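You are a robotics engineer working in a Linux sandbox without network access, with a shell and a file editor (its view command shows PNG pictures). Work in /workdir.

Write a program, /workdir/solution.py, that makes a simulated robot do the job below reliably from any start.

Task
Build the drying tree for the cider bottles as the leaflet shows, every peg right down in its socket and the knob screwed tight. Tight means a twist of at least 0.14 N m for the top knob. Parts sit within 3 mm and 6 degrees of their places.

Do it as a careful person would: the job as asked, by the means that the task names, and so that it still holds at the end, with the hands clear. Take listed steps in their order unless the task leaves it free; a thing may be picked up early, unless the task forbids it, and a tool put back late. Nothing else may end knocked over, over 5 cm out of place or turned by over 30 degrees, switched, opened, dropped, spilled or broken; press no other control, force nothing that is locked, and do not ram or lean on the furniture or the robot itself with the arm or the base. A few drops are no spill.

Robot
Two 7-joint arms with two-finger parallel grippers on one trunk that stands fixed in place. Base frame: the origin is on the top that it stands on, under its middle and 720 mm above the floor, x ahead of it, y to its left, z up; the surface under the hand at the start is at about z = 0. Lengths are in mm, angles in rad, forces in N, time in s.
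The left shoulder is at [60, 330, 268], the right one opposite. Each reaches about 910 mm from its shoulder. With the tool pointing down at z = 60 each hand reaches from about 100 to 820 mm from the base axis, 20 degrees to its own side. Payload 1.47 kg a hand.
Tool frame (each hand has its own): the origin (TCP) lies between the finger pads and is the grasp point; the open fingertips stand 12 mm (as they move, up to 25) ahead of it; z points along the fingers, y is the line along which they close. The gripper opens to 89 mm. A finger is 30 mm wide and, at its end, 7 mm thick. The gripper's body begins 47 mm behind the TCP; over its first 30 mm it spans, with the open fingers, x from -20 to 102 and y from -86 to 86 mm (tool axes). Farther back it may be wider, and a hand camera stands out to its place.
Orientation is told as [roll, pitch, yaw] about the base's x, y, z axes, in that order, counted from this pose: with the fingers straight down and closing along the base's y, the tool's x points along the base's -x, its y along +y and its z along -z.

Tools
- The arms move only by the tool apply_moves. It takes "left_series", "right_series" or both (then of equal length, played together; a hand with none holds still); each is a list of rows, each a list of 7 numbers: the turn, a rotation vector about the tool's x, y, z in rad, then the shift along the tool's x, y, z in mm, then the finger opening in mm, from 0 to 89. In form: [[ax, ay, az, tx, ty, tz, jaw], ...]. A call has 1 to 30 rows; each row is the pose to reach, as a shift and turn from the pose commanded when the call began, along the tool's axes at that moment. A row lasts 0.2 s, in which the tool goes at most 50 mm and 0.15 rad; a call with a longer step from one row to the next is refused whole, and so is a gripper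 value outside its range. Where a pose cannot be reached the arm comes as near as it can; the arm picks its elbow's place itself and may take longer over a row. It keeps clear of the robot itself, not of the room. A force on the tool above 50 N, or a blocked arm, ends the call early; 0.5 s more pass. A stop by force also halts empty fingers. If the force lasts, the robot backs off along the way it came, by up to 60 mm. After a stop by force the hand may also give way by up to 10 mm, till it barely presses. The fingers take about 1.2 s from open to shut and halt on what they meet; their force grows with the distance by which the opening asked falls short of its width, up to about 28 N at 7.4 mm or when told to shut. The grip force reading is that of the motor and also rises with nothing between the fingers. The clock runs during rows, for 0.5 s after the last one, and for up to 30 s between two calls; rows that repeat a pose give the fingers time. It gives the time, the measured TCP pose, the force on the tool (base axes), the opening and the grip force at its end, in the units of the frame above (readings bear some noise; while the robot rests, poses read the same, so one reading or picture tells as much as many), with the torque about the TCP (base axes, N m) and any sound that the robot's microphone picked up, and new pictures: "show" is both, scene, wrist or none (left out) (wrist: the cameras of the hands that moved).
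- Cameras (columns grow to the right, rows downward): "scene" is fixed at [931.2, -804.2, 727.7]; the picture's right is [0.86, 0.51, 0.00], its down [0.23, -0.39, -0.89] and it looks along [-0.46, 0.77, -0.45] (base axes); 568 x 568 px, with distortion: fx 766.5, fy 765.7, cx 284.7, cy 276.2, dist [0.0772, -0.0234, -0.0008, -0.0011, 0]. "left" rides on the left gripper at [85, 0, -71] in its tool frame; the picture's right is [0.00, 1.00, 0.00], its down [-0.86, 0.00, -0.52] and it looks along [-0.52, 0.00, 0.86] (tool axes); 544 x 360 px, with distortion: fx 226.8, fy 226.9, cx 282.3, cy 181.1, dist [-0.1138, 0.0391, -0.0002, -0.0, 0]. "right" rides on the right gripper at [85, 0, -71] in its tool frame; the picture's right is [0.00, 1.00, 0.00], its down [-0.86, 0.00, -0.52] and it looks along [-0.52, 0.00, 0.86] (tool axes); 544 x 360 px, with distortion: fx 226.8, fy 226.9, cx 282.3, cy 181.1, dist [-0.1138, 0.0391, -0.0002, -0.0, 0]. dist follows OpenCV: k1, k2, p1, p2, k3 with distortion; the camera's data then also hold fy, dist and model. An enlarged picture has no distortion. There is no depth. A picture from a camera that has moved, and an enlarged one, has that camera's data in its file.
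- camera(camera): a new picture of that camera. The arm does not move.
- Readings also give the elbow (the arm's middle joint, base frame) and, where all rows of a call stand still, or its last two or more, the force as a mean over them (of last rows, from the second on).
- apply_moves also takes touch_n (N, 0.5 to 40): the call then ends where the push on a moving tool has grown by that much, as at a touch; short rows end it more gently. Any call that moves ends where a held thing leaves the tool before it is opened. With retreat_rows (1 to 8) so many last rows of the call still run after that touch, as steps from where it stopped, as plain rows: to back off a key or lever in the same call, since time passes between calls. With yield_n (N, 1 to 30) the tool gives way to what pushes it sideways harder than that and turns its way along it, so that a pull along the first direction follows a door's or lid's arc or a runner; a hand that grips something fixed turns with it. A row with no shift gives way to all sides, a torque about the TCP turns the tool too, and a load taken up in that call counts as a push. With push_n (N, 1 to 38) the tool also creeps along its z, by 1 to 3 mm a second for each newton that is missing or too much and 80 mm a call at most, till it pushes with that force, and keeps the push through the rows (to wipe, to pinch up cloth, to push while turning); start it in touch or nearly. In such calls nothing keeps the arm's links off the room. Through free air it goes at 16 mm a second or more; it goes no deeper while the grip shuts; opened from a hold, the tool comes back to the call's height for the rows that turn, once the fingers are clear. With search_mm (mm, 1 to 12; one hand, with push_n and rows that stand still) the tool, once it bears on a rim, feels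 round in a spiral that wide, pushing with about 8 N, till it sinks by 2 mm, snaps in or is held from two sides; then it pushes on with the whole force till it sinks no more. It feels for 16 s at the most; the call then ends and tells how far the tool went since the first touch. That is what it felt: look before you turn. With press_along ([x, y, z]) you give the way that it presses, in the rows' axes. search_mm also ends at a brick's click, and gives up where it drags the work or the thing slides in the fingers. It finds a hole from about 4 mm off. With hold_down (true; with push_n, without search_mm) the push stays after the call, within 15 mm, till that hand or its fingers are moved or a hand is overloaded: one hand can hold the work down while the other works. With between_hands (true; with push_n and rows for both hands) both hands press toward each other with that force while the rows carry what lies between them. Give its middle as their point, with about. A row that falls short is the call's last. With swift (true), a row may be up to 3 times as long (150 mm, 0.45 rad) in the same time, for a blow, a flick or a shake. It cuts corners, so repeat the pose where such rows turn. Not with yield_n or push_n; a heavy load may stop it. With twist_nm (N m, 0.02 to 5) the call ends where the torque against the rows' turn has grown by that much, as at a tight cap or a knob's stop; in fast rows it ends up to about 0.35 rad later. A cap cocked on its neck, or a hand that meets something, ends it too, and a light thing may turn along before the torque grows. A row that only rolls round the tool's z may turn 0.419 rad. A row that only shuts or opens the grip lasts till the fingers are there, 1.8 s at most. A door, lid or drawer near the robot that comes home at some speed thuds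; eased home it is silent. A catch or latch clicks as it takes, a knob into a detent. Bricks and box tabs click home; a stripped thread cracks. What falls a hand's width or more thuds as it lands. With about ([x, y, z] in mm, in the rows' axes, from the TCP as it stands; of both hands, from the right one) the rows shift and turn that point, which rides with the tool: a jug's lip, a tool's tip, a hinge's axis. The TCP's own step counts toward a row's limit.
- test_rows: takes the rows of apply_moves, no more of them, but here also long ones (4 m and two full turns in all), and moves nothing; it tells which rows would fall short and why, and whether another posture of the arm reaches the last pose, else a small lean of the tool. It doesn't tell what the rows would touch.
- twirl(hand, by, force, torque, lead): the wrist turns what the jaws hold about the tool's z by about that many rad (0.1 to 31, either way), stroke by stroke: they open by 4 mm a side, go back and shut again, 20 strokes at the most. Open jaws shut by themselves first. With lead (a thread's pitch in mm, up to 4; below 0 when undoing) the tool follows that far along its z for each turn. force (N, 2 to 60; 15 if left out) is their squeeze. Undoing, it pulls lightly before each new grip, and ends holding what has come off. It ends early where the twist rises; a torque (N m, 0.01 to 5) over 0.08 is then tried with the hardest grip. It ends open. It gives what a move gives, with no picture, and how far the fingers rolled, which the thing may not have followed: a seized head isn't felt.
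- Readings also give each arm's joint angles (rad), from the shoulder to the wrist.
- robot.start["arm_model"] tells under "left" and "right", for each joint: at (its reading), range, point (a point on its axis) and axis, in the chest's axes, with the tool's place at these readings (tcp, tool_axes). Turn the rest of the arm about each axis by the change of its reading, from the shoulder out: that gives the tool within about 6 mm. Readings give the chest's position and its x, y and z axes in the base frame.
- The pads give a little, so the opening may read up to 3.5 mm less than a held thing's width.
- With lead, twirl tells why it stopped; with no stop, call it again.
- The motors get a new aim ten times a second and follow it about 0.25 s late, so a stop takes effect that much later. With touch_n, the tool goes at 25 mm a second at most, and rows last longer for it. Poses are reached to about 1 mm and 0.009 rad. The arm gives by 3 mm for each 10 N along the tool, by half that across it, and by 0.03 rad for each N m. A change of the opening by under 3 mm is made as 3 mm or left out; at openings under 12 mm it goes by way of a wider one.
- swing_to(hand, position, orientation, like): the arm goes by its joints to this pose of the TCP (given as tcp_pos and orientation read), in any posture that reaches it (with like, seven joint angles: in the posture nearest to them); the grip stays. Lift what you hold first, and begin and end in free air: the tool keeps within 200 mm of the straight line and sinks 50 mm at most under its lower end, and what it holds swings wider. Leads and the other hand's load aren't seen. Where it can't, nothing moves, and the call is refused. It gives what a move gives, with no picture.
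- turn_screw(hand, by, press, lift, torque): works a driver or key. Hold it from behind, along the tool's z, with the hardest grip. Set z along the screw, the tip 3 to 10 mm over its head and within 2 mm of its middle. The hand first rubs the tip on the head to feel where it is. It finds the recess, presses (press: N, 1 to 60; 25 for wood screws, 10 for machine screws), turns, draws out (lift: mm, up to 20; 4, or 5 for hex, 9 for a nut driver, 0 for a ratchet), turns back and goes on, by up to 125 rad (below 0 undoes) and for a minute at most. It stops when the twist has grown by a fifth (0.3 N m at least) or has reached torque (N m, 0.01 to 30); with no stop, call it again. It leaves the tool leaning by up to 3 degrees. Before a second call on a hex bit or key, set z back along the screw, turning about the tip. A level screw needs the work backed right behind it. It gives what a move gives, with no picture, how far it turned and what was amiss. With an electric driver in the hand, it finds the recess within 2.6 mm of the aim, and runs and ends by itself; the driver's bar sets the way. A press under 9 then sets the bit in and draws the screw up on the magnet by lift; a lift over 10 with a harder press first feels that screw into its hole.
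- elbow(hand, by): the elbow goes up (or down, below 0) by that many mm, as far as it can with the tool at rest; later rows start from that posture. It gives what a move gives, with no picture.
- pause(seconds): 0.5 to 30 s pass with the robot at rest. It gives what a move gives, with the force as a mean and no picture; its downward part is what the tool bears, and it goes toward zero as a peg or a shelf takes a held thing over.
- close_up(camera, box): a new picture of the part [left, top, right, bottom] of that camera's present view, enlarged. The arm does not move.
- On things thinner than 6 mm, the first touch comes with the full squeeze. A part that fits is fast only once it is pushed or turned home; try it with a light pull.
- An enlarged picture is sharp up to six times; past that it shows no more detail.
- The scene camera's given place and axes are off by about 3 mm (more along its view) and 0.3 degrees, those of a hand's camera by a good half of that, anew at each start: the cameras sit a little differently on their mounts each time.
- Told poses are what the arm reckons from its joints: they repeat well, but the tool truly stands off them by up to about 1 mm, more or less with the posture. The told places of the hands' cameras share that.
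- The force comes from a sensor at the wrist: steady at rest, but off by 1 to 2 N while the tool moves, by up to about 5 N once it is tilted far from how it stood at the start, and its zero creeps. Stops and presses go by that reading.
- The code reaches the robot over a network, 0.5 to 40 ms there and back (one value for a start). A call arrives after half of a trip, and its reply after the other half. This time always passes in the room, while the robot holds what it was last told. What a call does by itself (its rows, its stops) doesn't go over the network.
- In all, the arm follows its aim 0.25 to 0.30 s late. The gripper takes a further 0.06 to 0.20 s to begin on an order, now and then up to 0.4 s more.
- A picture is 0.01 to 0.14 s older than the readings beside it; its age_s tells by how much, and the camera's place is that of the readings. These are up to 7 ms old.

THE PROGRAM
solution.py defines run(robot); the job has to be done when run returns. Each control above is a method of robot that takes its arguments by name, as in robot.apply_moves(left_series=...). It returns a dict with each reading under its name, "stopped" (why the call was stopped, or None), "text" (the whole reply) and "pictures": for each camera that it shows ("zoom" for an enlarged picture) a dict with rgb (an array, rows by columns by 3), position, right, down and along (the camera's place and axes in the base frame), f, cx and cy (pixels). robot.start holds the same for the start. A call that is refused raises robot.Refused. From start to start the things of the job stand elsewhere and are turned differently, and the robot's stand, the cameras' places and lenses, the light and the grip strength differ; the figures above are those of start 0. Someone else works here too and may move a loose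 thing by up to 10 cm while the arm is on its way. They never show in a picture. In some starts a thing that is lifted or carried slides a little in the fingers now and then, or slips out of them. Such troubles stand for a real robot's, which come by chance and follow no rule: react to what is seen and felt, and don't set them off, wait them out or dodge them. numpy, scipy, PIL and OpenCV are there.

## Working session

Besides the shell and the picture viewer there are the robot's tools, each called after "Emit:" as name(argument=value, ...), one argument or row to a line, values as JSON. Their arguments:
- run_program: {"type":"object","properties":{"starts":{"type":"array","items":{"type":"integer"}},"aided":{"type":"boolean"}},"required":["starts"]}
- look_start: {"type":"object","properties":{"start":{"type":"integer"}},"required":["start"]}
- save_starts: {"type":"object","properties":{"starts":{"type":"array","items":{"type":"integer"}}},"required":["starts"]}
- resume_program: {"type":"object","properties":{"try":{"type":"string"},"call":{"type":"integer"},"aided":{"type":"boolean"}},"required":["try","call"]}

Start 0 reads:
t: 0.0
left_tcp_pos: [340.2, 520.1, 355.8]
left_orientation: [0.0, 0.0, 0.0]
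left_contact_force: [0.0, 0.0, 0.0]
left_moment: [0.0, 0.0, 0.0]
left_grip_width: 88.8
left_grasp_force: 0.2
left_joint angles: [-0.958, -0.489, 0.271, 2.117, 0.126, 1.499, 2.414]
left_elbow: [18.0, 246.0, 550.0]
right_tcp_pos: [390.0, 40.1, 287.3]
right_orientation: [0.0, 0.0, -0.002]
right_contact_force: [0.0, 0.0, 0.0]
right_moment: [0.0, 0.0, 0.0]
right_grip_width: 88.8
right_grasp_force: 0.1
right_joint angles: [0.773, 0.058, 0.072, 1.803, -0.005, 1.281, -2.295]
right_elbow: [107.0, -279.0, 558.0]
chest position: [-0.1, -0.1, 268.1]
chest axes: [[1.0, 0.0004, 0.0], [-0.0004, 1.0, 0.0], [0.0, 0.0, 1.0]]
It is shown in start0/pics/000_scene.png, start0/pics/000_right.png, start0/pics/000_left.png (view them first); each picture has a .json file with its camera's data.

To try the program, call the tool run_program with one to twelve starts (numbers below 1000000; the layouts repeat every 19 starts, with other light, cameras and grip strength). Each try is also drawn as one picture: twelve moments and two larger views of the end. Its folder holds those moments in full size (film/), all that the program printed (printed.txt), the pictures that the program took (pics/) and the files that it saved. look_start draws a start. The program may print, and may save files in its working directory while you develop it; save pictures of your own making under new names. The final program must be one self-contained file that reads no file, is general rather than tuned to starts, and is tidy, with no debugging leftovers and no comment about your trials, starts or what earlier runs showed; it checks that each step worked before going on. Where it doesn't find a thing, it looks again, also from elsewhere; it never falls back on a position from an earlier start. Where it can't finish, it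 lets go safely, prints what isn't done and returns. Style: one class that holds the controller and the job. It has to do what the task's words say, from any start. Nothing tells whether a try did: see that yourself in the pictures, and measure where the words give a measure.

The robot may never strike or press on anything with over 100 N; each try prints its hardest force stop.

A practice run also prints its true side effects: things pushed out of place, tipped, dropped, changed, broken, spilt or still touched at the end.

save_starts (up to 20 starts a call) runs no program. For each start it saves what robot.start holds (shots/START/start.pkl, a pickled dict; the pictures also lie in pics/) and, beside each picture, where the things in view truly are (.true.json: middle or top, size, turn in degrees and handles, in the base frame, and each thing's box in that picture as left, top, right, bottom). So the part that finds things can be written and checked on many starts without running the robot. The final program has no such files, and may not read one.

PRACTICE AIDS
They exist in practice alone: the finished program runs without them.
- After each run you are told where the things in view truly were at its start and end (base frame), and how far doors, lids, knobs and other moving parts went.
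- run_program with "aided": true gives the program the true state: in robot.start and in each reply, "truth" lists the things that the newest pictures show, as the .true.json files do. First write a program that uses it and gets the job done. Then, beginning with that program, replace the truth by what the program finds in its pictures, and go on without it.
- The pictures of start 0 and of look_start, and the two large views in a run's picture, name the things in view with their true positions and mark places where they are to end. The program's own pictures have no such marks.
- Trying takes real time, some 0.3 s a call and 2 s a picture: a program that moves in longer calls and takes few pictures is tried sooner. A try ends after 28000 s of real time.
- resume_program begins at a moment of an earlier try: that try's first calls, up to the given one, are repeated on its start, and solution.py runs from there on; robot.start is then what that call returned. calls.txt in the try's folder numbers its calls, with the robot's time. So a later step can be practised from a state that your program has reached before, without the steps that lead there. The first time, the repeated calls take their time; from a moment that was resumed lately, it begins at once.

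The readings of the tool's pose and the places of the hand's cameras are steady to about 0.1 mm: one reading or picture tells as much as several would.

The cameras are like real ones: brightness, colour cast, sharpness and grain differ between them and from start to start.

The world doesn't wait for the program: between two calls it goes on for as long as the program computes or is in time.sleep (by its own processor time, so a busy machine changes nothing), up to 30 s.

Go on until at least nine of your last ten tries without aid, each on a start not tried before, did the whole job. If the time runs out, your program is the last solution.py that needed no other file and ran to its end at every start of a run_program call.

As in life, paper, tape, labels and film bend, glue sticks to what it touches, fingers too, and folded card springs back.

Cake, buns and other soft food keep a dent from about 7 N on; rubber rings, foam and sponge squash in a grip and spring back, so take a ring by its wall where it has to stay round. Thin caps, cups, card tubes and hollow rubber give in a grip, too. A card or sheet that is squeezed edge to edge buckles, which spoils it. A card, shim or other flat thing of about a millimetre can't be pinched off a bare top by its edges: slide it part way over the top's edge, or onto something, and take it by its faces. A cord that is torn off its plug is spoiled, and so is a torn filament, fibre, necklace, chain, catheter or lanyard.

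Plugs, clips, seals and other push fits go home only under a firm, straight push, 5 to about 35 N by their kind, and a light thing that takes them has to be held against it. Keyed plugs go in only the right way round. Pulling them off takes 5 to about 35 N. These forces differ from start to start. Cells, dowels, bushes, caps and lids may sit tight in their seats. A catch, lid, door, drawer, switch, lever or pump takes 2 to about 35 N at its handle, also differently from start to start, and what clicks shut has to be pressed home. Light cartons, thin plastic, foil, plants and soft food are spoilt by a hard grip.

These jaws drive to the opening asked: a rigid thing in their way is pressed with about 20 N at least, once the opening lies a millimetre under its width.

```bash
cd /workdir; ls -laR . | head -50; cat start0/pics/*.json; nproc; free -g; python3 -c "import cv2, numpy, scipy; print(cv2.__version__, numpy.__version__, scipy.__version__)"
```

```text
.:
total 16
drwxr-xr-x  4 agent agent 4096 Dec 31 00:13 .
drwxr-xr-x 22 root  root  4096 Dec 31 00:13 ..
drwxr-xr-x  2 agent agent 4096 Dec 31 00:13 pics
drwxr-xr-x  3 agent agent 4096 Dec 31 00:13 start0

./pics:
total 8
drwxr-xr-x 2 agent agent 4096 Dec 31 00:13 .
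drwxr-xr-x 4 agent agent 4096 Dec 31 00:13 ..

./start0:
total 12
drwxr-xr-x 3 agent agent 4096 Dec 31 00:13 .
drwxr-xr-x 4 agent agent 4096 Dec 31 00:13 ..
drwxr-xr-x 2 agent agent 4096 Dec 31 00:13 pics

./start0/pics:
total 1024
drwxr-xr-x 2 agent agent   4096 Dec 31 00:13 .
drwxr-xr-x 3 agent agent   4096 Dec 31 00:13 ..
-rw-r--r-- 1 agent agent    267 Jan  1  1970 000_left.json
-rw-r--r-- 1 agent agent 319719 Jan  1  1970 000_left.png
-rw-r--r-- 1 agent agent    267 Jan  1  1970 000_right.json
-rw-r--r-- 1 agent agent 248523 Jan  1  1970 000_right.png
-rw-r--r-- 1 agent agent    274 Jan  1  1970 000_scene.json
-rw-r--r-- 1 agent agent 454233 Jan  1  1970 000_scene.png
{"position": [255.3, 519.1, 426.8], "right": [-0.0014, 1.0, 0.0003], "down": [0.8563, 0.001, 0.5165], "along": [0.5165, 0.001, -0.8563], "f": 226.8, "cx": 282.3, "cy": 181.1, "fy": 226.9, "dist": [-0.1138, 0.0391, -0.0002, -0.0, 0], "model": "radial", "age_s": 0.108}{"position": [304.7, 39.9, 357.5], "right": [-0.0006, 1.0, 0.0005], "down": [0.8559, 0.0003, 0.5173], "along": [0.5173, 0.0007, -0.8559], "f": 226.8, "cx": 282.3, "cy": 181.1, "fy": 226.9, "dist": [-0.1138, 0.0391, -0.0002, -0.0, 0], "model": "radial", "age_s": 0.12}{"position": [931.2, -804.2, 727.7], "right": [0.8594, 0.5113, 0.0], "down": [0.2313, -0.3888, -0.8918], "along": [-0.456, 0.7665, -0.4524], "f": 766.5, "cx": 284.7, "cy": 276.2, "fy": 765.7, "dist": [0.0772, -0.0234, -0.0008, -0.0011, 0], "model": "radial", "age_s": 0.113}2
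               total        used        free      shared  buff/cache   available
Mem:               3           0           3           0           0           3
Swap:              0           0           0
4.12.0 2.3.5 1.16.1
```

View /workdir/start0/pics/000_scene.png

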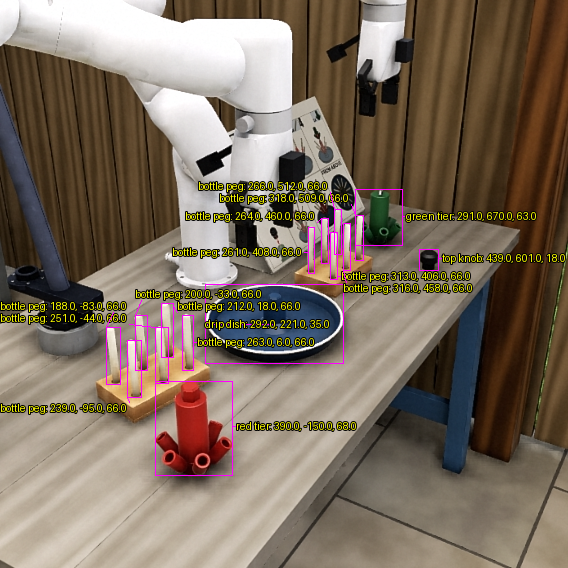

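View /workdir/start0/pics/000_right.png

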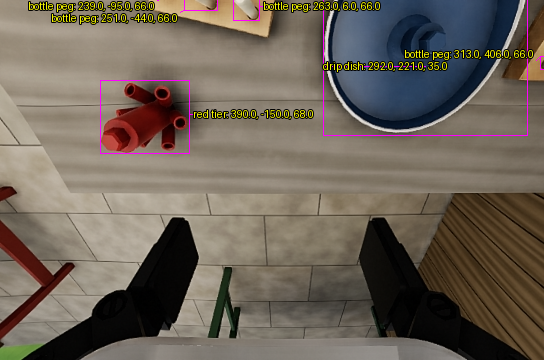

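View /workdir/start0/pics/000_left.png

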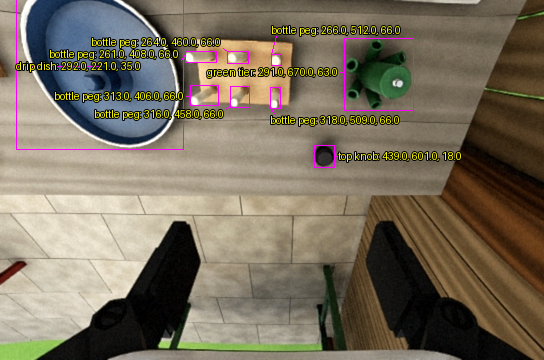

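Emit:
save_starts(
  starts=[0,1,2,3,4,5,6,7,8,9,10,11,12,13,14,15,16,17,18],
)

```text
shots/0: start.pkl, pics/000_scene.true.json, pics/000_right.true.json, pics/000_left.true.json
shots/1: start.pkl, pics/000_scene.true.json, pics/000_right.true.json, pics/000_left.true.json
shots/2: start.pkl, pics/000_scene.true.json, pics/000_right.true.json, pics/000_left.true.json
shots/3: start.pkl, pics/000_scene.true.json, pics/000_right.true.json, pics/000_left.true.json
shots/4: start.pkl, pics/000_scene.true.json, pics/000_right.true.json, pics/000_left.true.json
shots/5: start.pkl, pics/000_scene.true.json, pics/000_right.true.json, pics/000_left.true.json
shots/6: start.pkl, pics/000_scene.true.json, pics/000_right.true.json, pics/000_left.true.json
shots/7: start.pkl, pics/000_scene.true.json, pics/000_right.true.json, pics/000_left.true.json
shots/8: start.pkl, pics/000_scene.true.json, pics/000_right.true.json, pics/000_left.true.json
shots/9: start.pkl, pics/000_scene.true.json, pics/000_right.true.json, pics/000_left.true.json
shots/10: start.pkl, pics/000_scene.true.json, pics/000_right.true.json, pics/000_left.true.json
shots/11: start.pkl, pics/000_scene.true.json, pics/000_right.true.json, pics/000_left.true.json
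shots/12: start.pkl, pics/000_scene.true.json, pics/000_right.true.json, pics/000_left.true.json
shots/13: start.pkl, pics/000_scene.true.json, pics/000_right.true.json, pics/000_left.true.json
shots/14: start.pkl, pics/000_scene.true.json, pics/000_right.true.json, pics/000_left.true.json
shots/15: start.pkl, pics/000_scene.true.json, pics/000_right.true.json, pics/000_left.true.json
shots/16: start.pkl, pics/000_scene.true.json, pics/000_right.true.json, pics/000_left.true.json
shots/17: start.pkl, pics/000_scene.true.json, pics/000_right.true.json, pics/000_left.true.json
shots/18: start.pkl, pics/000_scene.true.json, pics/000_right.true.json, pics/000_left.true.json
```

Emit:
look_start(
  start=1,
)

```text
t: 0.0
left_tcp_pos: [365.6, 283.5, 348.5]
left_orientation: [0.0, 0.002, 0.0]
left_contact_force: [0.0, 0.0, 0.0]
left_moment: [0.0, 0.0, 0.0]
left_grip_width: 88.7
left_grasp_force: 0.1
left_joint angles: [0.787, -0.651, -0.436, 2.204, -0.258, 1.545, -2.702]
left_elbow: [-23.1, 445.0, 529.8]
right_tcp_pos: [479.3, -115.2, 269.0]
right_orientation: [0.0, -0.002, -0.002]
right_contact_force: [0.0, 0.0, 0.0]
right_moment: [0.0, 0.0, 0.0]
right_grip_width: 88.7
right_grasp_force: 0.0
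right_joint angles: [0.405, -0.019, 0.068, 1.946, 0.0, 1.215, -2.667]
right_elbow: [100.9, -308.2, 562.0]
chest position: [0.1, 0.1, 268.1]
chest axes: [[1.0, -0.0002, 0.0], [0.0002, 1.0, 0.0], [0.0, 0.0, 1.0]]
pictures: runs/002_start1/pics/000_scene.png, runs/002_start1/pics/000_right.png, runs/002_start1/pics/000_left.png
```

```bash
cd /workdir; ls -R shots/0; for f in shots/0/pics/*.true.json; do echo $f; cat $f; echo; done; python3 -c "
import pickle
d=pickle.load(open('shots/0/start.pkl','rb'))
for k,v in d.items():
    if k=='pictures':
        for c,p in v.items(): print(c,{a:(b if a!='rgb' else b.shape) for a,b in p.items()})
    else: print(k,repr(v))
"
```

```text
shots/0:
pics
start.pkl

shots/0/pics:
000_left.json
000_left.png
000_left.true.json
000_right.json
000_right.png
000_right.true.json
000_scene.json
000_scene.png
000_scene.true.json
shots/0/pics/000_left.true.json
{"time_s": 0.0, "things": [{"name": "drip dish", "centre": [292.0, 221.0, 35.0], "size": [248.0, 248.0, 70.0], "yaw": 170.0, "tilt": 0, "foot_top_z": [0.0, 70.0], "box": [16, -11, 183, 149]}, {"name": "red tier", "centre": [390.0, -150.0, 68.0], "size": [108.0, 96.0, 135.0], "yaw": 82.0, "tilt": 0, "foot_top_z": [0.0, 135.0]}, {"name": "green tier", "centre": [291.0, 670.0, 63.0], "size": [108.0, 96.0, 125.0], "yaw": -170.0, "tilt": 0, "foot_top_z": [0.0, 125.0], "box": [344, 38, 413, 110]}, {"name": "bottle peg", "centre": [239.0, -95.0, 66.0], "size": [12.0, 12.0, 120.0], "yaw": 77.0, "tilt": 0, "foot_top_z": [6.0, 126.0]}, {"name": "bottle peg", "centre": [251.0, -44.0, 66.0], "size": [12.0, 12.0, 120.0], "yaw": 77.0, "tilt": 0, "foot_top_z": [6.0, 126.0]}, {"name": "bottle peg", "centre": [263.0, 6.0, 66.0], "size": [12.0, 12.0, 120.0], "yaw": 77.0, "tilt": 0, "foot_top_z": [6.0, 126.0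]}, {"name": "bottle peg", "centre": [188.0, -83.0, 66.0], "size": [12.0, 12.0, 120.0], "yaw": 77.0, "tilt": 0, "foot_top_z": [6.0, 126.0]}, {"name": "bottle peg", "centre": [200.0, -33.0, 66.0], "size": [12.0, 12.0, 120.0], "yaw": 77.0, "tilt": 0, "foot_top_z": [6.0, 126.0]}, {"name": "bottle peg", "centre": [212.0, 18.0, 66.0], "size": [12.0, 12.0, 120.0], "yaw": 77.0, "tilt": 0, "foot_top_z": [6.0, 126.0]}, {"name": "bottle peg", "centre": [313.0, 406.0, 66.0], "size": [12.0, 12.0, 120.0], "yaw": 87.0, "tilt": 0, "foot_top_z": [6.0, 126.0], "box": [190, 85, 218, 105]}, {"name": "bottle peg", "centre": [316.0, 458.0, 66.0], "size": [12.0, 12.0, 120.0], "yaw": 87.0, "tilt": 0, "foot_top_z": [6.0, 126.0], "box": [230, 86, 249, 107]}, {"name": "bottle peg", "centre": [318.0, 509.0, 66.0], "size": [12.0, 12.0, 120.0], "yaw": 87.0, "tilt": 0, "foot_top_z": [6.0, 126.0], "box": [270, 87, 280, 108]}, {"name": "bottle peg", "centre": [261.0, 408.0, 66.0], "size": [12.0, 12.0, 120.0], "yaw": 87.0, "tilt": 0, "foot_top_z": [6.0, 126.0], "box": [185, 51, 216, 62]}, {"name": "bottle peg", "centre": [264.0, 460.0, 66.0], "size": [12.0, 12.0, 120.0], "yaw": 87.0, "tilt": 0, "foot_top_z": [6.0, 126.0], "box": [227, 51, 248, 63]}, {"name": "bottle peg", "centre": [266.0, 512.0, 66.0], "size": [12.0, 12.0, 120.0], "yaw": 87.0, "tilt": 0, "foot_top_z": [6.0, 126.0], "box": [271, 54, 281, 65]}, {"name": "top knob", "centre": [439.0, 601.0, 18.0], "size": [38.0, 38.0, 36.0], "yaw": 54.0, "tilt": 0, "foot_top_z": [0.0, 36.0], "box": [314, 145, 334, 167]}]}
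shots/0/pics/000_right.true.json
{"time_s": 0.0, "things": [{"name": "drip dish", "centre": [292.0, 221.0, 35.0], "size": [248.0, 248.0, 70.0], "yaw": 170.0, "tilt": 0, "foot_top_z": [0.0, 70.0], "box": [323, -8, 527, 135]}, {"name": "red tier", "centre": [390.0, -150.0, 68.0], "size": [108.0, 96.0, 135.0], "yaw": 82.0, "tilt": 0, "foot_top_z": [0.0, 135.0], "box": [100, 80, 189, 153]}, {"name": "green tier", "centre": [291.0, 670.0, 63.0], "size": [108.0, 96.0, 125.0], "yaw": -170.0, "tilt": 0, "foot_top_z": [0.0, 125.0]}, {"name": "bottle peg", "centre": [239.0, -95.0, 66.0], "size": [12.0, 12.0, 120.0], "yaw": 77.0, "tilt": 0, "foot_top_z": [6.0, 126.0], "box": [161, -6, 173, -1]}, {"name": "bottle peg", "centre": [251.0, -44.0, 66.0], "size": [12.0, 12.0, 120.0], "yaw": 77.0, "tilt": 0, "foot_top_z": [6.0, 126.0], "box": [184, -7, 217, 10]}, {"name": "bottle peg", "centre": [263.0, 6.0, 66.0], "size": [12.0, 12.0, 120.0], "yaw": 77.0, "tilt": 0, "foot_top_z": [6.0, 126.0], "box": [233, -8, 259, 20]}, {"name": "bottle peg", "centre": [188.0, -83.0, 66.0], "size": [12.0, 12.0, 120.0], "yaw": 77.0, "tilt": 0, "foot_top_z": [6.0, 126.0]}, {"name": "bottle peg", "centre": [200.0, -33.0, 66.0], "size": [12.0, 12.0, 120.0], "yaw": 77.0, "tilt": 0, "foot_top_z": [6.0, 126.0]}, {"name": "bottle peg", "centre": [212.0, 18.0, 66.0], "size": [12.0, 12.0, 120.0], "yaw": 77.0, "tilt": 0, "foot_top_z": [6.0, 126.0]}, {"name": "bottle peg", "centre": [313.0, 406.0, 66.0], "size": [12.0, 12.0, 120.0], "yaw": 87.0, "tilt": 0, "foot_top_z": [6.0, 126.0], "box": [540, 56, 570, 69]}, {"name": "bottle peg", "centre": [316.0, 458.0, 66.0], "size": [12.0, 12.0, 120.0], "yaw": 87.0, "tilt": 0, "foot_top_z": [6.0, 126.0]}, {"name": "bottle peg", "centre": [318.0, 509.0, 66.0], "size": [12.0,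 12.0, 120.0], "yaw": 87.0, "tilt": 0, "foot_top_z": [6.0, 126.0]}, {"name": "bottle peg", "centre": [261.0, 408.0, 66.0], "size": [12.0, 12.0, 120.0], "yaw": 87.0, "tilt": 0, "foot_top_z": [6.0, 126.0]}, {"name": "bottle peg", "centre": [264.0, 460.0, 66.0], "size": [12.0, 12.0, 120.0], "yaw": 87.0, "tilt": 0, "foot_top_z": [6.0, 126.0]}, {"name": "bottle peg", "centre": [266.0, 512.0, 66.0], "size": [12.0, 12.0, 120.0], "yaw": 87.0, "tilt": 0, "foot_top_z": [6.0, 126.0]}, {"name": "top knob", "centre": [439.0, 601.0, 18.0], "size": [38.0, 38.0, 36.0], "yaw": 54.0, "tilt": 0, "foot_top_z": [0.0, 36.0]}]}
shots/0/pics/000_scene.true.json
{"time_s": 0.0, "things": [{"name": "drip dish", "centre": [292.0, 221.0, 35.0], "size": [248.0, 248.0, 70.0], "yaw": 170.0, "tilt": 0, "foot_top_z": [0.0, 70.0], "box": [205, 284, 343, 363]}, {"name": "red tier", "centre": [390.0, -150.0, 68.0], "size": [108.0, 96.0, 135.0], "yaw": 82.0, "tilt": 0, "foot_top_z": [0.0, 135.0], "box": [155, 381, 232, 475]}, {"name": "green tier", "centre": [291.0, 670.0, 63.0], "size": [108.0, 96.0, 125.0], "yaw": -170.0, "tilt": 0, "foot_top_z": [0.0, 125.0], "box": [355, 189, 402, 245]}, {"name": "bottle peg", "centre": [239.0, -95.0, 66.0], "size": [12.0, 12.0, 120.0], "yaw": 77.0, "tilt": 0, "foot_top_z": [6.0, 126.0], "box": [127, 340, 141, 397]}, {"name": "bottle peg", "centre": [251.0, -44.0, 66.0], "size": [12.0, 12.0, 120.0], "yaw": 77.0, "tilt": 0, "foot_top_z": [6.0, 126.0], "box": [155, 327, 168, 383]}, {"name": "bottle peg", "centre": [263.0, 6.0, 66.0], "size": [12.0, 12.0, 120.0], "yaw": 77.0, "tilt": 0, "foot_top_z": [6.0, 126.0], "box": [182, 315, 193, 370]}, {"name": "bottle peg", "centre": [188.0, -83.0, 66.0], "size": [12.0, 12.0, 120.0], "yaw": 77.0, "tilt": 0, "foot_top_z": [6.0, 126.0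], "box": [106, 327, 120, 384]}, {"name": "bottle peg", "centre": [200.0, -33.0, 66.0], "size": [12.0, 12.0, 120.0], "yaw": 77.0, "tilt": 0, "foot_top_z": [6.0, 126.0], "box": [135, 315, 147, 370]}, {"name": "bottle peg", "centre": [212.0, 18.0, 66.0], "size": [12.0, 12.0, 120.0], "yaw": 77.0, "tilt": 0, "foot_top_z": [6.0, 126.0], "box": [161, 303, 173, 357]}, {"name": "bottle peg", "centre": [313.0, 406.0, 66.0], "size": [12.0, 12.0, 120.0], "yaw": 87.0, "tilt": 0, "foot_top_z": [6.0, 126.0], "box": [330, 232, 337, 279]}, {"name": "bottle peg", "centre": [316.0, 458.0, 66.0], "size": [12.0, 12.0, 120.0], "yaw": 87.0, "tilt": 0, "foot_top_z": [6.0, 126.0], "box": [343, 223, 350, 270]}, {"name": "bottle peg", "centre": [318.0, 509.0, 66.0], "size": [12.0, 12.0, 120.0], "yaw": 87.0, "tilt": 0, "foot_top_z": [6.0, 126.0], "box": [355, 215, 363, 260]}, {"name": "bottle peg", "centre": [261.0, 408.0, 66.0], "size": [12.0, 12.0, 120.0], "yaw": 87.0, "tilt": 0, "foot_top_z": [6.0, 126.0], "box": [308, 227, 314, 273]}, {"name": "bottle peg", "centre": [264.0, 460.0, 66.0], "size": [12.0, 12.0, 120.0], "yaw": 87.0, "tilt": 0, "foot_top_z": [6.0, 126.0], "box": [321, 218, 328, 263]}, {"name": "bottle peg", "centre": [266.0, 512.0, 66.0], "size": [12.0, 12.0, 120.0], "yaw": 87.0, "tilt": 0, "foot_top_z": [6.0, 126.0], "box": [334, 209, 341, 254]}, {"name": "top knob", "centre": [439.0, 601.0, 18.0], "size": [38.0, 38.0, 36.0], "yaw": 54.0, "tilt": 0, "foot_top_z": [0.0, 36.0], "box": [419, 249, 438, 270]}]}
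stopped None
text 't: 0.0\nleft_tcp_pos: [340.2, 520.1, 355.8]\nleft_orientation: [0.0, 0.0, 0.0]\nleft_contact_force: [0.0, 0.0, 0.0]\nleft_moment: [0.0, 0.0, 0.0]\nleft_grip_width: 88.8\nleft_grasp_force: 0.2\nleft_joint angles: [-0.958, -0.489, 0.271, 2.117, 0.126, 1.499, 2.414]\nleft_elbow: [18.0, 246.0, 550.0]\nright_tcp_pos: [390.0, 40.1, 287.3]\nright_orientation: [0.0, 0.0, -0.002]\nright_contact_force: [0.0, 0.0, 0.0]\nright_moment: [0.0, 0.0, 0.0]\nright_grip_width: 88.8\nright_grasp_force: 0.1\nright_joint angles: [0.773, 0.058, 0.072, 1.803, -0.005, 1.281, -2.295]\nright_elbow: [107.0, -279.0, 558.0]\nchest position: [-0.1, -0.1, 268.1]\nchest axes: [[1.0, 0.0004, 0.0], [-0.0004, 1.0, 0.0], [0.0, 0.0, 1.0]]'
t 0.0
left_tcp_pos [340.2, 520.1, 355.8]
left_orientation [0.0, 0.0, 0.0]
left_contact_force [0.0, 0.0, 0.0]
left_moment [0.0, 0.0, 0.0]
left_grip_width 88.8
left_grasp_force 0.2
left_joint angles [-0.958, -0.489, 0.271, 2.117, 0.126, 1.499, 2.414]
left_elbow [18.0, 246.0, 550.0]
right_tcp_pos [390.0, 40.1, 287.3]
right_orientation [0.0, 0.0, -0.002]
right_contact_force [0.0, 0.0, 0.0]
right_moment [0.0, 0.0, 0.0]
right_grip_width 88.8
right_grasp_force 0.1
right_joint angles [0.773, 0.058, 0.072, 1.803, -0.005, 1.281, -2.295]
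right_elbow [107.0, -279.0, 558.0]
chest position [-0.1, -0.1, 268.1]
chest axes [[1.0, 0.0004, 0.0], [-0.0004, 1.0, 0.0], [0.0, 0.0, 1.0]]
scene {'position': array([ 931.2, -804.2,  727.7]), 'right': array([0.8594, 0.5113, 0.    ]), 'down': array([ 0.2313, -0.3888, -0.8918]), 'along': array([-0.456 ,  0.7665, -0.4524]), 'f': 766.5, 'cx': 284.7, 'cy': 276.2, 'fy': 765.7, 'dist': array([ 0.0772, -0.0234, -0.0008, -0.0011,  0.    ]), 'model': 'radial', 'age_s': 0.113, 'rgb': (568, 568, 3)}
right {'position': array([304.7,  39.9, 357.5]), 'right': array([-6.e-04,  1.e+00,  5.e-04]), 'down': array([8.559e-01, 3.000e-04, 5.173e-01]), 'along': array([ 5.173e-01,  7.000e-04, -8.559e-01]), 'f': 226.8, 'cx': 282.3, 'cy': 181.1, 'fy': 226.9, 'dist': array([-0.1138,  0.0391, -0.0002, -0.    ,  0.    ]), 'model': 'radial', 'age_s': 0.12, 'rgb': (360, 544, 3)}
left {'position': array([255.3, 519.1, 426.8]), 'right': array([-1.4e-03,  1.0e+00,  3.0e-04]), 'down': array([0.8563, 0.001 , 0.5165]), 'along': array([ 0.5165,  0.001 , -0.8563]), 'f': 226.8, 'cx': 282.3, 'cy': 181.1, 'fy': 226.9, 'dist': array([-0.1138,  0.0391, -0.0002, -0.    ,  0.    ]), 'model': 'radial', 'age_s': 0.108, 'rgb': (360, 544, 3)}
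arm_model {'left': {'at': [-0.95766, -0.48869, 0.27, 2.11674, 0.12531, 1.49941, 2.41414], 'range': [[-3.05433, 3.05433], [-2.02458, 2.05949], [-3.05433, 3.05433], [-0.05236, 3.15905], [-3.05433, 3.05433], [-1.65806, 3.10669], [-3.05433, 3.05433]], 'point': [[60.0, 330.0, 0.0], [60.0, 330.0, 0.0], [-19.2, 217.5, 258.7], [18.0, 246.0, 282.5], [283.8, 469.5, 334.6], [283.8, 469.5, 334.6], [340.5, 520.0, 237.6]], 'axis': [[0.0, 0.0, -1.0], [-0.8179, 0.5754, 0.0], [0.2701, 0.384, -0.8829], [-0.6527, 0.7472, 0.1252], [-0.7452, -0.663, 0.0718], [-0.6647, 0.7471, 0.0005], [0.0007, -0.0001, 1.0]], 'slides': [False, False, False, False, False, False, False], 'tcp': [340.4, 520.0, 87.8], 'tool_axes': [[-1.0, 0.0003, 0.0007], [0.0003, 1.0, 0.0001], [-0.0007, 0.0001, -1.0]]}, 'right': {'at': [0.77248, 0.05725, 0.07226, 1.80275, -0.00454, 1.28125, -2.29424], 'range': [[-3.05433, 3.05433], [-2.02458, 2.05949], [-3.05433, 3.05433], [-0.05236, 3.15905], [-3.05433, 3.05433], [-1.65806, 3.10669], [-3.05433, 3.05433]], 'point': [[60.0, -330.0, 0.0], [60.0, -330.0, 0.0], [72.0, -318.3, 292.6], [106.8, -279.1, 289.6], [339.4, -17.1, 266.2], [339.4, -17.1, 266.2], [389.8, 39.8, 169.3]], 'axis': [[0.0, 0.0, 1.0], [-0.6979, 0.7162, 0.0], [0.0409, 0.0399, 0.9984], [-0.7477, 0.664, 0.0041], [0.6356, 0.7175, -0.285], [-0.7485, 0.6631, -0.0002], [0.0005, 0.0003, -1.0]], 'slides': [False, False, False, False, False, False, False], 'tcp': [389.9, 39.9, 19.5], 'tool_axes': [[-1.0, 0.0014, -0.0005], [0.0014, 1.0, 0.0003], [0.0005, 0.0003, -1.0]]}}
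```

```bash
cd /workdir; mkdir -p tmp; python3 -c "
from PIL import Image
ims=[Image.open(f'shots/{i}/pics/000_scene.png') for i in range(19)]
print([i.size for i in ims])
for k in range(0,19,6):
    sub=ims[k:k+6]
    W=max(i.size[0] for i in sub);H=max(i.size[1] for i in sub)
    m=Image.new('RGB',(W*3,H*2))
    for j,i in enumerate(sub): m.paste(i,((j%3)*W,(j//3)*H))
    m.save(f'tmp/m{k}.png')
"
```

```text
[(568, 568), (568, 568), (568, 568), (568, 568), (568, 568), (568, 568), (568, 568), (568, 568), (568, 568), (568, 568), (568, 568), (568, 568), (568, 568), (568, 568), (568, 568), (568, 568), (568, 568), (568, 568), (568, 568)]
```

View /workdir/tmp/m0.png

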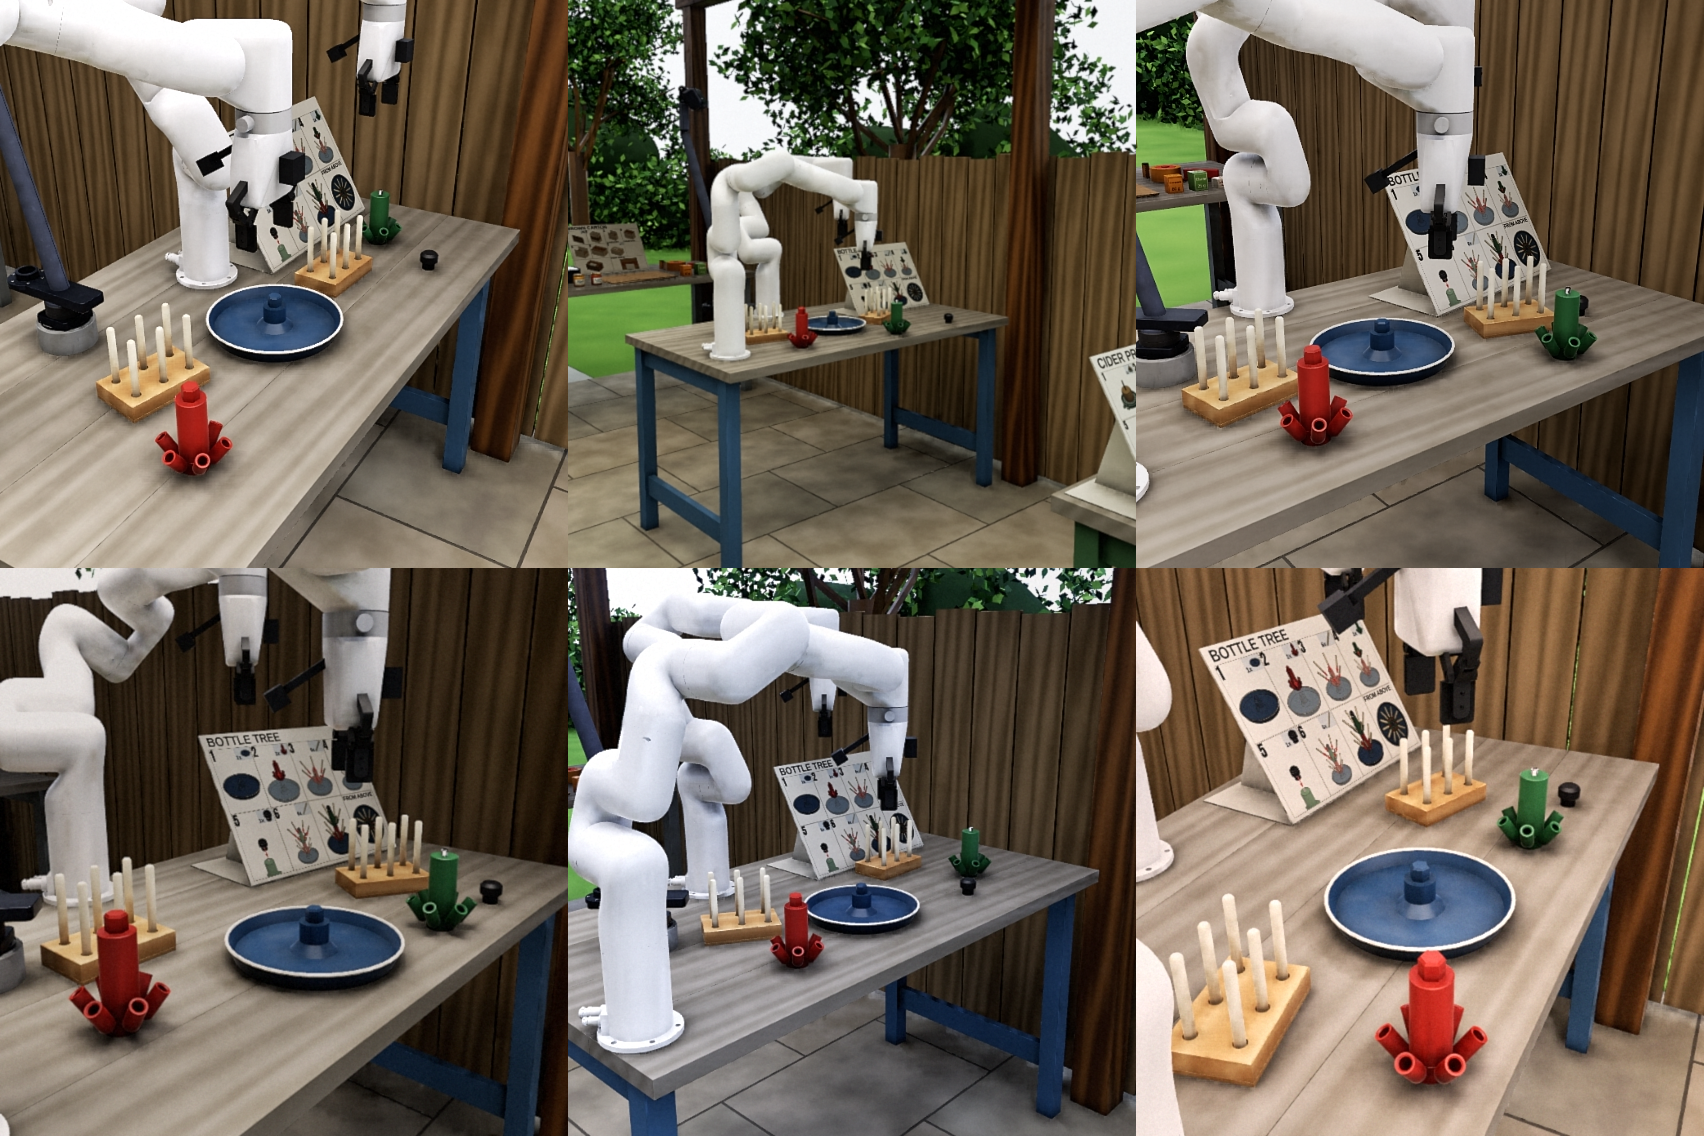

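View /workdir/tmp/m6.png

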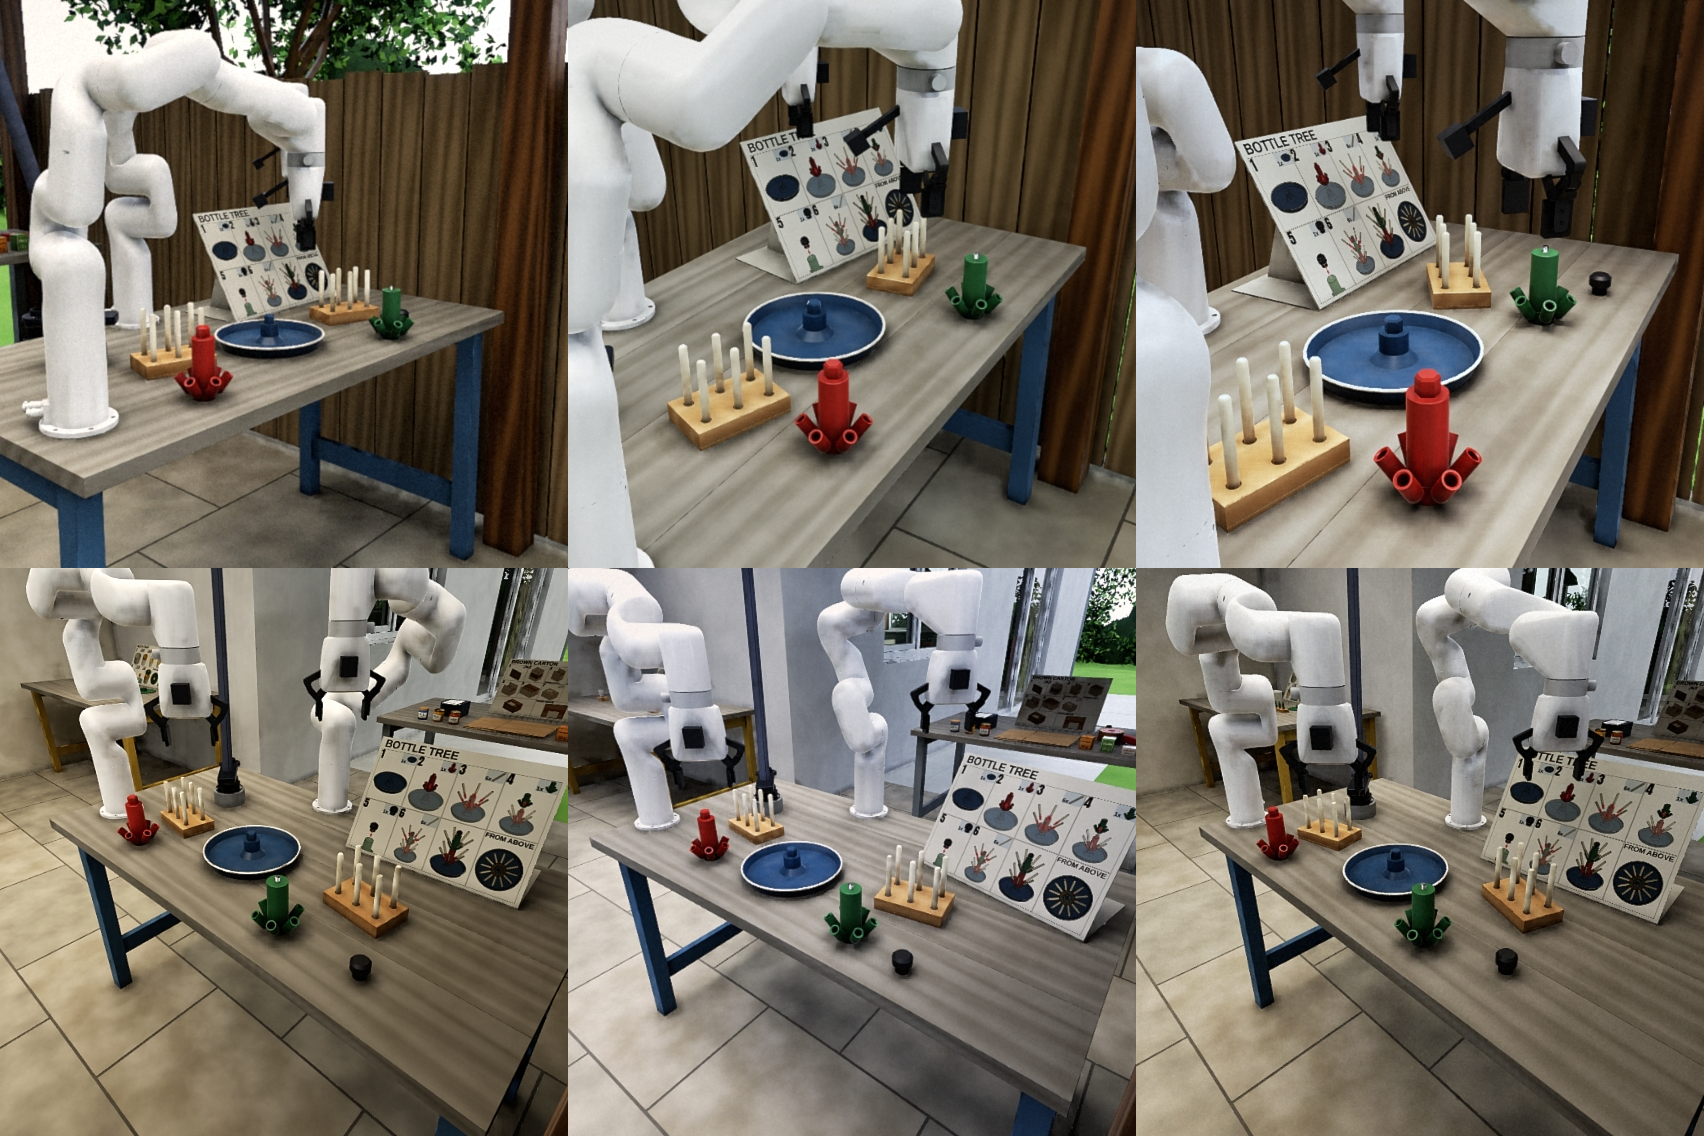

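View /workdir/tmp/m12.png

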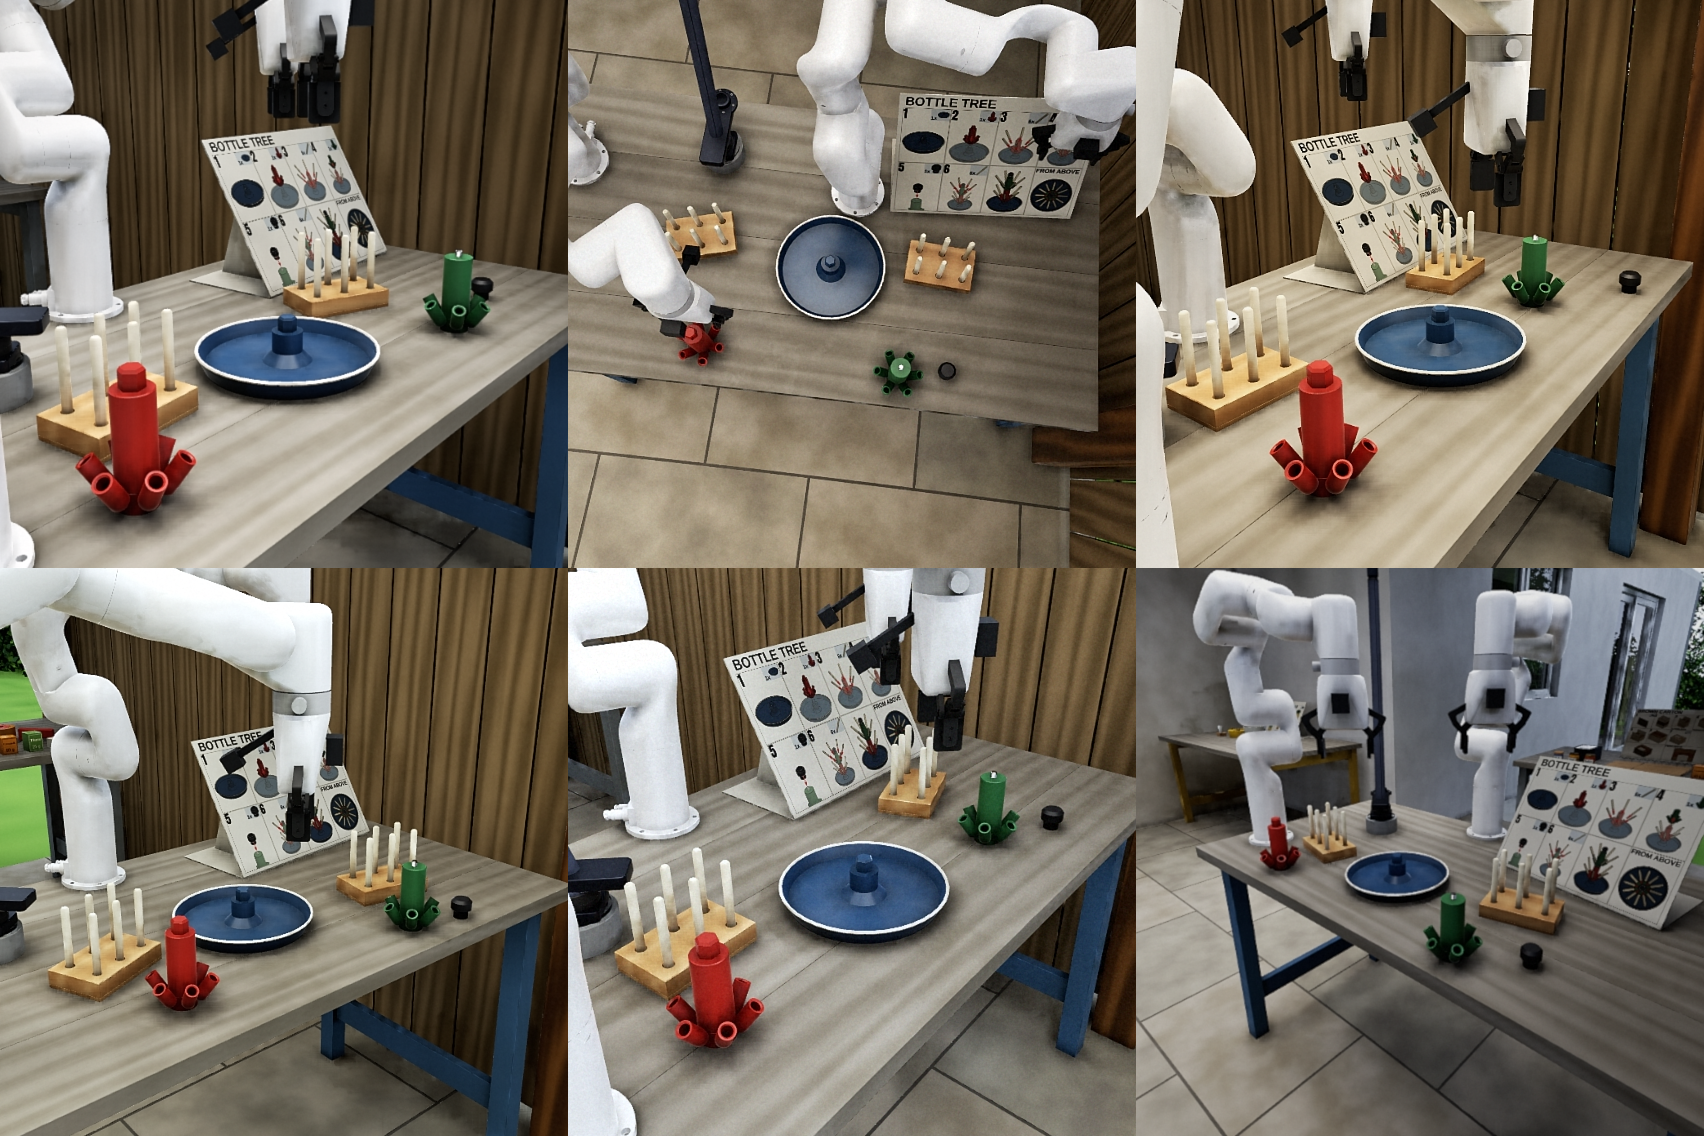

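```bash
cd /workdir; python3 -c "
import json,pickle,numpy as np
for i in range(19):
    t=json.load(open(f'shots/{i}/pics/000_scene.true.json'))['things']
    d=pickle.load(open(f'shots/{i}/start.pkl','rb'))
    s=''
    for x in t:
        if x['name']!='bottle peg': s+=f\"{x['name'][:5]} {x['centre']} y{x['yaw']} | \"
    p=[x for x in t if x['name']=='bottle peg']
    s+=f\"A {np.mean([x['centre'][:2] for x in p[:6]],0).round()} y{p[0]['yaw']} B {np.mean([x['centre'][:2] for x in p[6:]],0).round()} y{p[6]['yaw']} n{len(p)}\"
    print(i,s)
    print('     ',d['left_tcp_pos'],d['right_tcp_pos'],d['scene']['position'],d['scene']['f'],d['left']['f'],d['right']['f'], d['left']['rgb'].shape,[x['size'] for x in t if x['name']!='bottle peg'], d['chest position'])
    print('     ',d['left_joint angles'],d['right_joint angles'])
"
cat > solution.py <<'E'
import numpy as np
from PIL import Image
def run(robot):
    print(robot.start.keys())
    r=robot.close_up(camera='scene',box=[320,85,520,225])
    print(r.keys(), r['text'])
    z=r['pictures']['zoom']
    print({k:(v if k!='rgb' else v.shape) for k,v in z.items()})
    Image.fromarray(z['rgb']).save('leaf.png')
    for i in range(4):
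        for j in range(2):
            r=robot.close_up(camera='scene',box=[322+i*46-5,105+j*55-5,322+i*46+60,105+j*55+60])
            Image.fromarray(r['pictures']['zoom']['rgb']).save(f'leaf{j}{i}.png')
E
```

```text
0 drip  [292.0, 221.0, 35.0] y170.0 | red t [390.0, -150.0, 68.0] y82.0 | green [291.0, 670.0, 63.0] y-170.0 | top k [439.0, 601.0, 18.0] y54.0 | A [226. -38.] y77.0 B [290. 459.] y87.0 n12Traceback (most recent call last):
  File "<string>", line 12, in <module>
    print('     ',d['left_tcp_pos'],d['right_tcp_pos'],d['scene']['position'],d['scene']['f'],d['left']['f'],d['right']['f'], d['left']['rgb'].shape,[x['size'] for x in t if x['name']!='bottle peg'], d['chest position'])
                                                       ~^^^^^^^^^
KeyError: 'scene'
```

Emit:
run_program(
  starts=[13],
  aided=true,
)

```text
start 13: the program ran to its end; ended at 2 s after 9 calls; force stops 0; side effects: none; picture: runs/003_start13/film.png
truly, at the start (base frame, mm): drip dish middle [257.0, 291.0, 35.0], turned -90.0 degrees; red tier middle [464.0, 33.0, 68.0], turned 18.0 degrees; green tier middle [483.0, 465.0, 63.0], turned 91.0 degrees; bottle peg middle [258.0, -56.0, 66.0], turned 106.0 degrees; bottle peg middle [244.0, -6.0, 66.0], turned 106.0 degrees; bottle peg middle [230.0, 44.0, 66.0], turned 106.0 degrees; bottle peg middle [208.0, -70.0, 66.0], turned 106.0 degrees; bottle peg middle [194.0, -20.0, 66.0], turned 106.0 degrees; bottle peg middle [180.0, 31.0, 66.0], turned 106.0 degrees; bottle peg middle [249.0, 483.0, 66.0], turned 86.0 degrees; bottle peg middle [252.0, 535.0, 66.0], turned 86.0 degrees; bottle peg middle [256.0, 587.0, 66.0], turned 86.0 degrees; bottle peg middle [197.0, 486.0, 66.0], turned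 86.0 degrees; bottle peg middle [201.0, 538.0, 66.0], turned 86.0 degrees; bottle peg middle [204.0, 590.0, 66.0], turned 86.0 degrees; top knob middle [464.0, 570.0, 18.0], turned 101.0 degrees
truly, at the end (base frame, mm): drip dish middle [257.0, 291.0, 35.0], turned -90.0 degrees; red tier middle [464.0, 33.0, 68.0], turned 18.0 degrees; green tier middle [483.0, 465.0, 63.0], turned 91.0 degrees; bottle peg middle [258.0, -56.0, 66.0], turned 106.0 degrees; bottle peg middle [244.0, -6.0, 66.0], turned 106.0 degrees; bottle peg middle [230.0, 44.0, 66.0], turned 106.0 degrees; bottle peg middle [208.0, -70.0, 66.0], turned 106.0 degrees; bottle peg middle [194.0, -20.0, 66.0], turned 106.0 degrees; bottle peg middle [180.0, 31.0, 66.0], turned 106.0 degrees; bottle peg middle [249.0, 483.0, 66.0], turned 86.0 degrees; bottle peg middle [252.0, 535.0, 66.0], turned 86.0 degrees; bottle peg middle [256.0, 587.0, 66.0], turned 86.0 degrees; bottle peg middle [197.0, 486.0, 66.0], turned 86.0 degrees; bottle peg middle [201.0, 538.0, 66.0], turned 86.0 degrees; bottle peg middle [204.0, 590.0, 66.0], turned 86.0 degrees; top knob middle [464.0, 570.0, 18.0], turned 101.0 degrees
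dict_keys(['stopped', 'text', 't', 'left_tcp_pos', 'left_orientation', 'left_contact_force', 'left_moment', 'left_grip_width', 'left_grasp_force', 'left_joint angles', 'left_elbow', 'right_tcp_pos', 'right_orientation', 'right_contact_force', 'right_moment', 'right_grip_width', 'right_grasp_force', 'right_joint angles', 'right_elbow', 'chest position', 'chest axes', 'truth', 'pictures', 'arm_model'])
dict_keys(['stopped', 'text', '2.87 times; it has an f, cx and cy of its own', 'truth', 'pictures']) 2.87 times; it has an f, cx and cy of its own
{'position': array([ 692.4,  384.9, 1434.6]), 'right': array([-0.1193,  0.9929,  0.    ]), 'down': array([ 0.952 ,  0.1144, -0.2838]), 'along': array([-0.2818, -0.0339, -0.9589]), 'f': 1862.8, 'cx': -100.9, 'cy': 629.2, 'age_s': 0.068, 'rgb': (568, 568, 3)}
```

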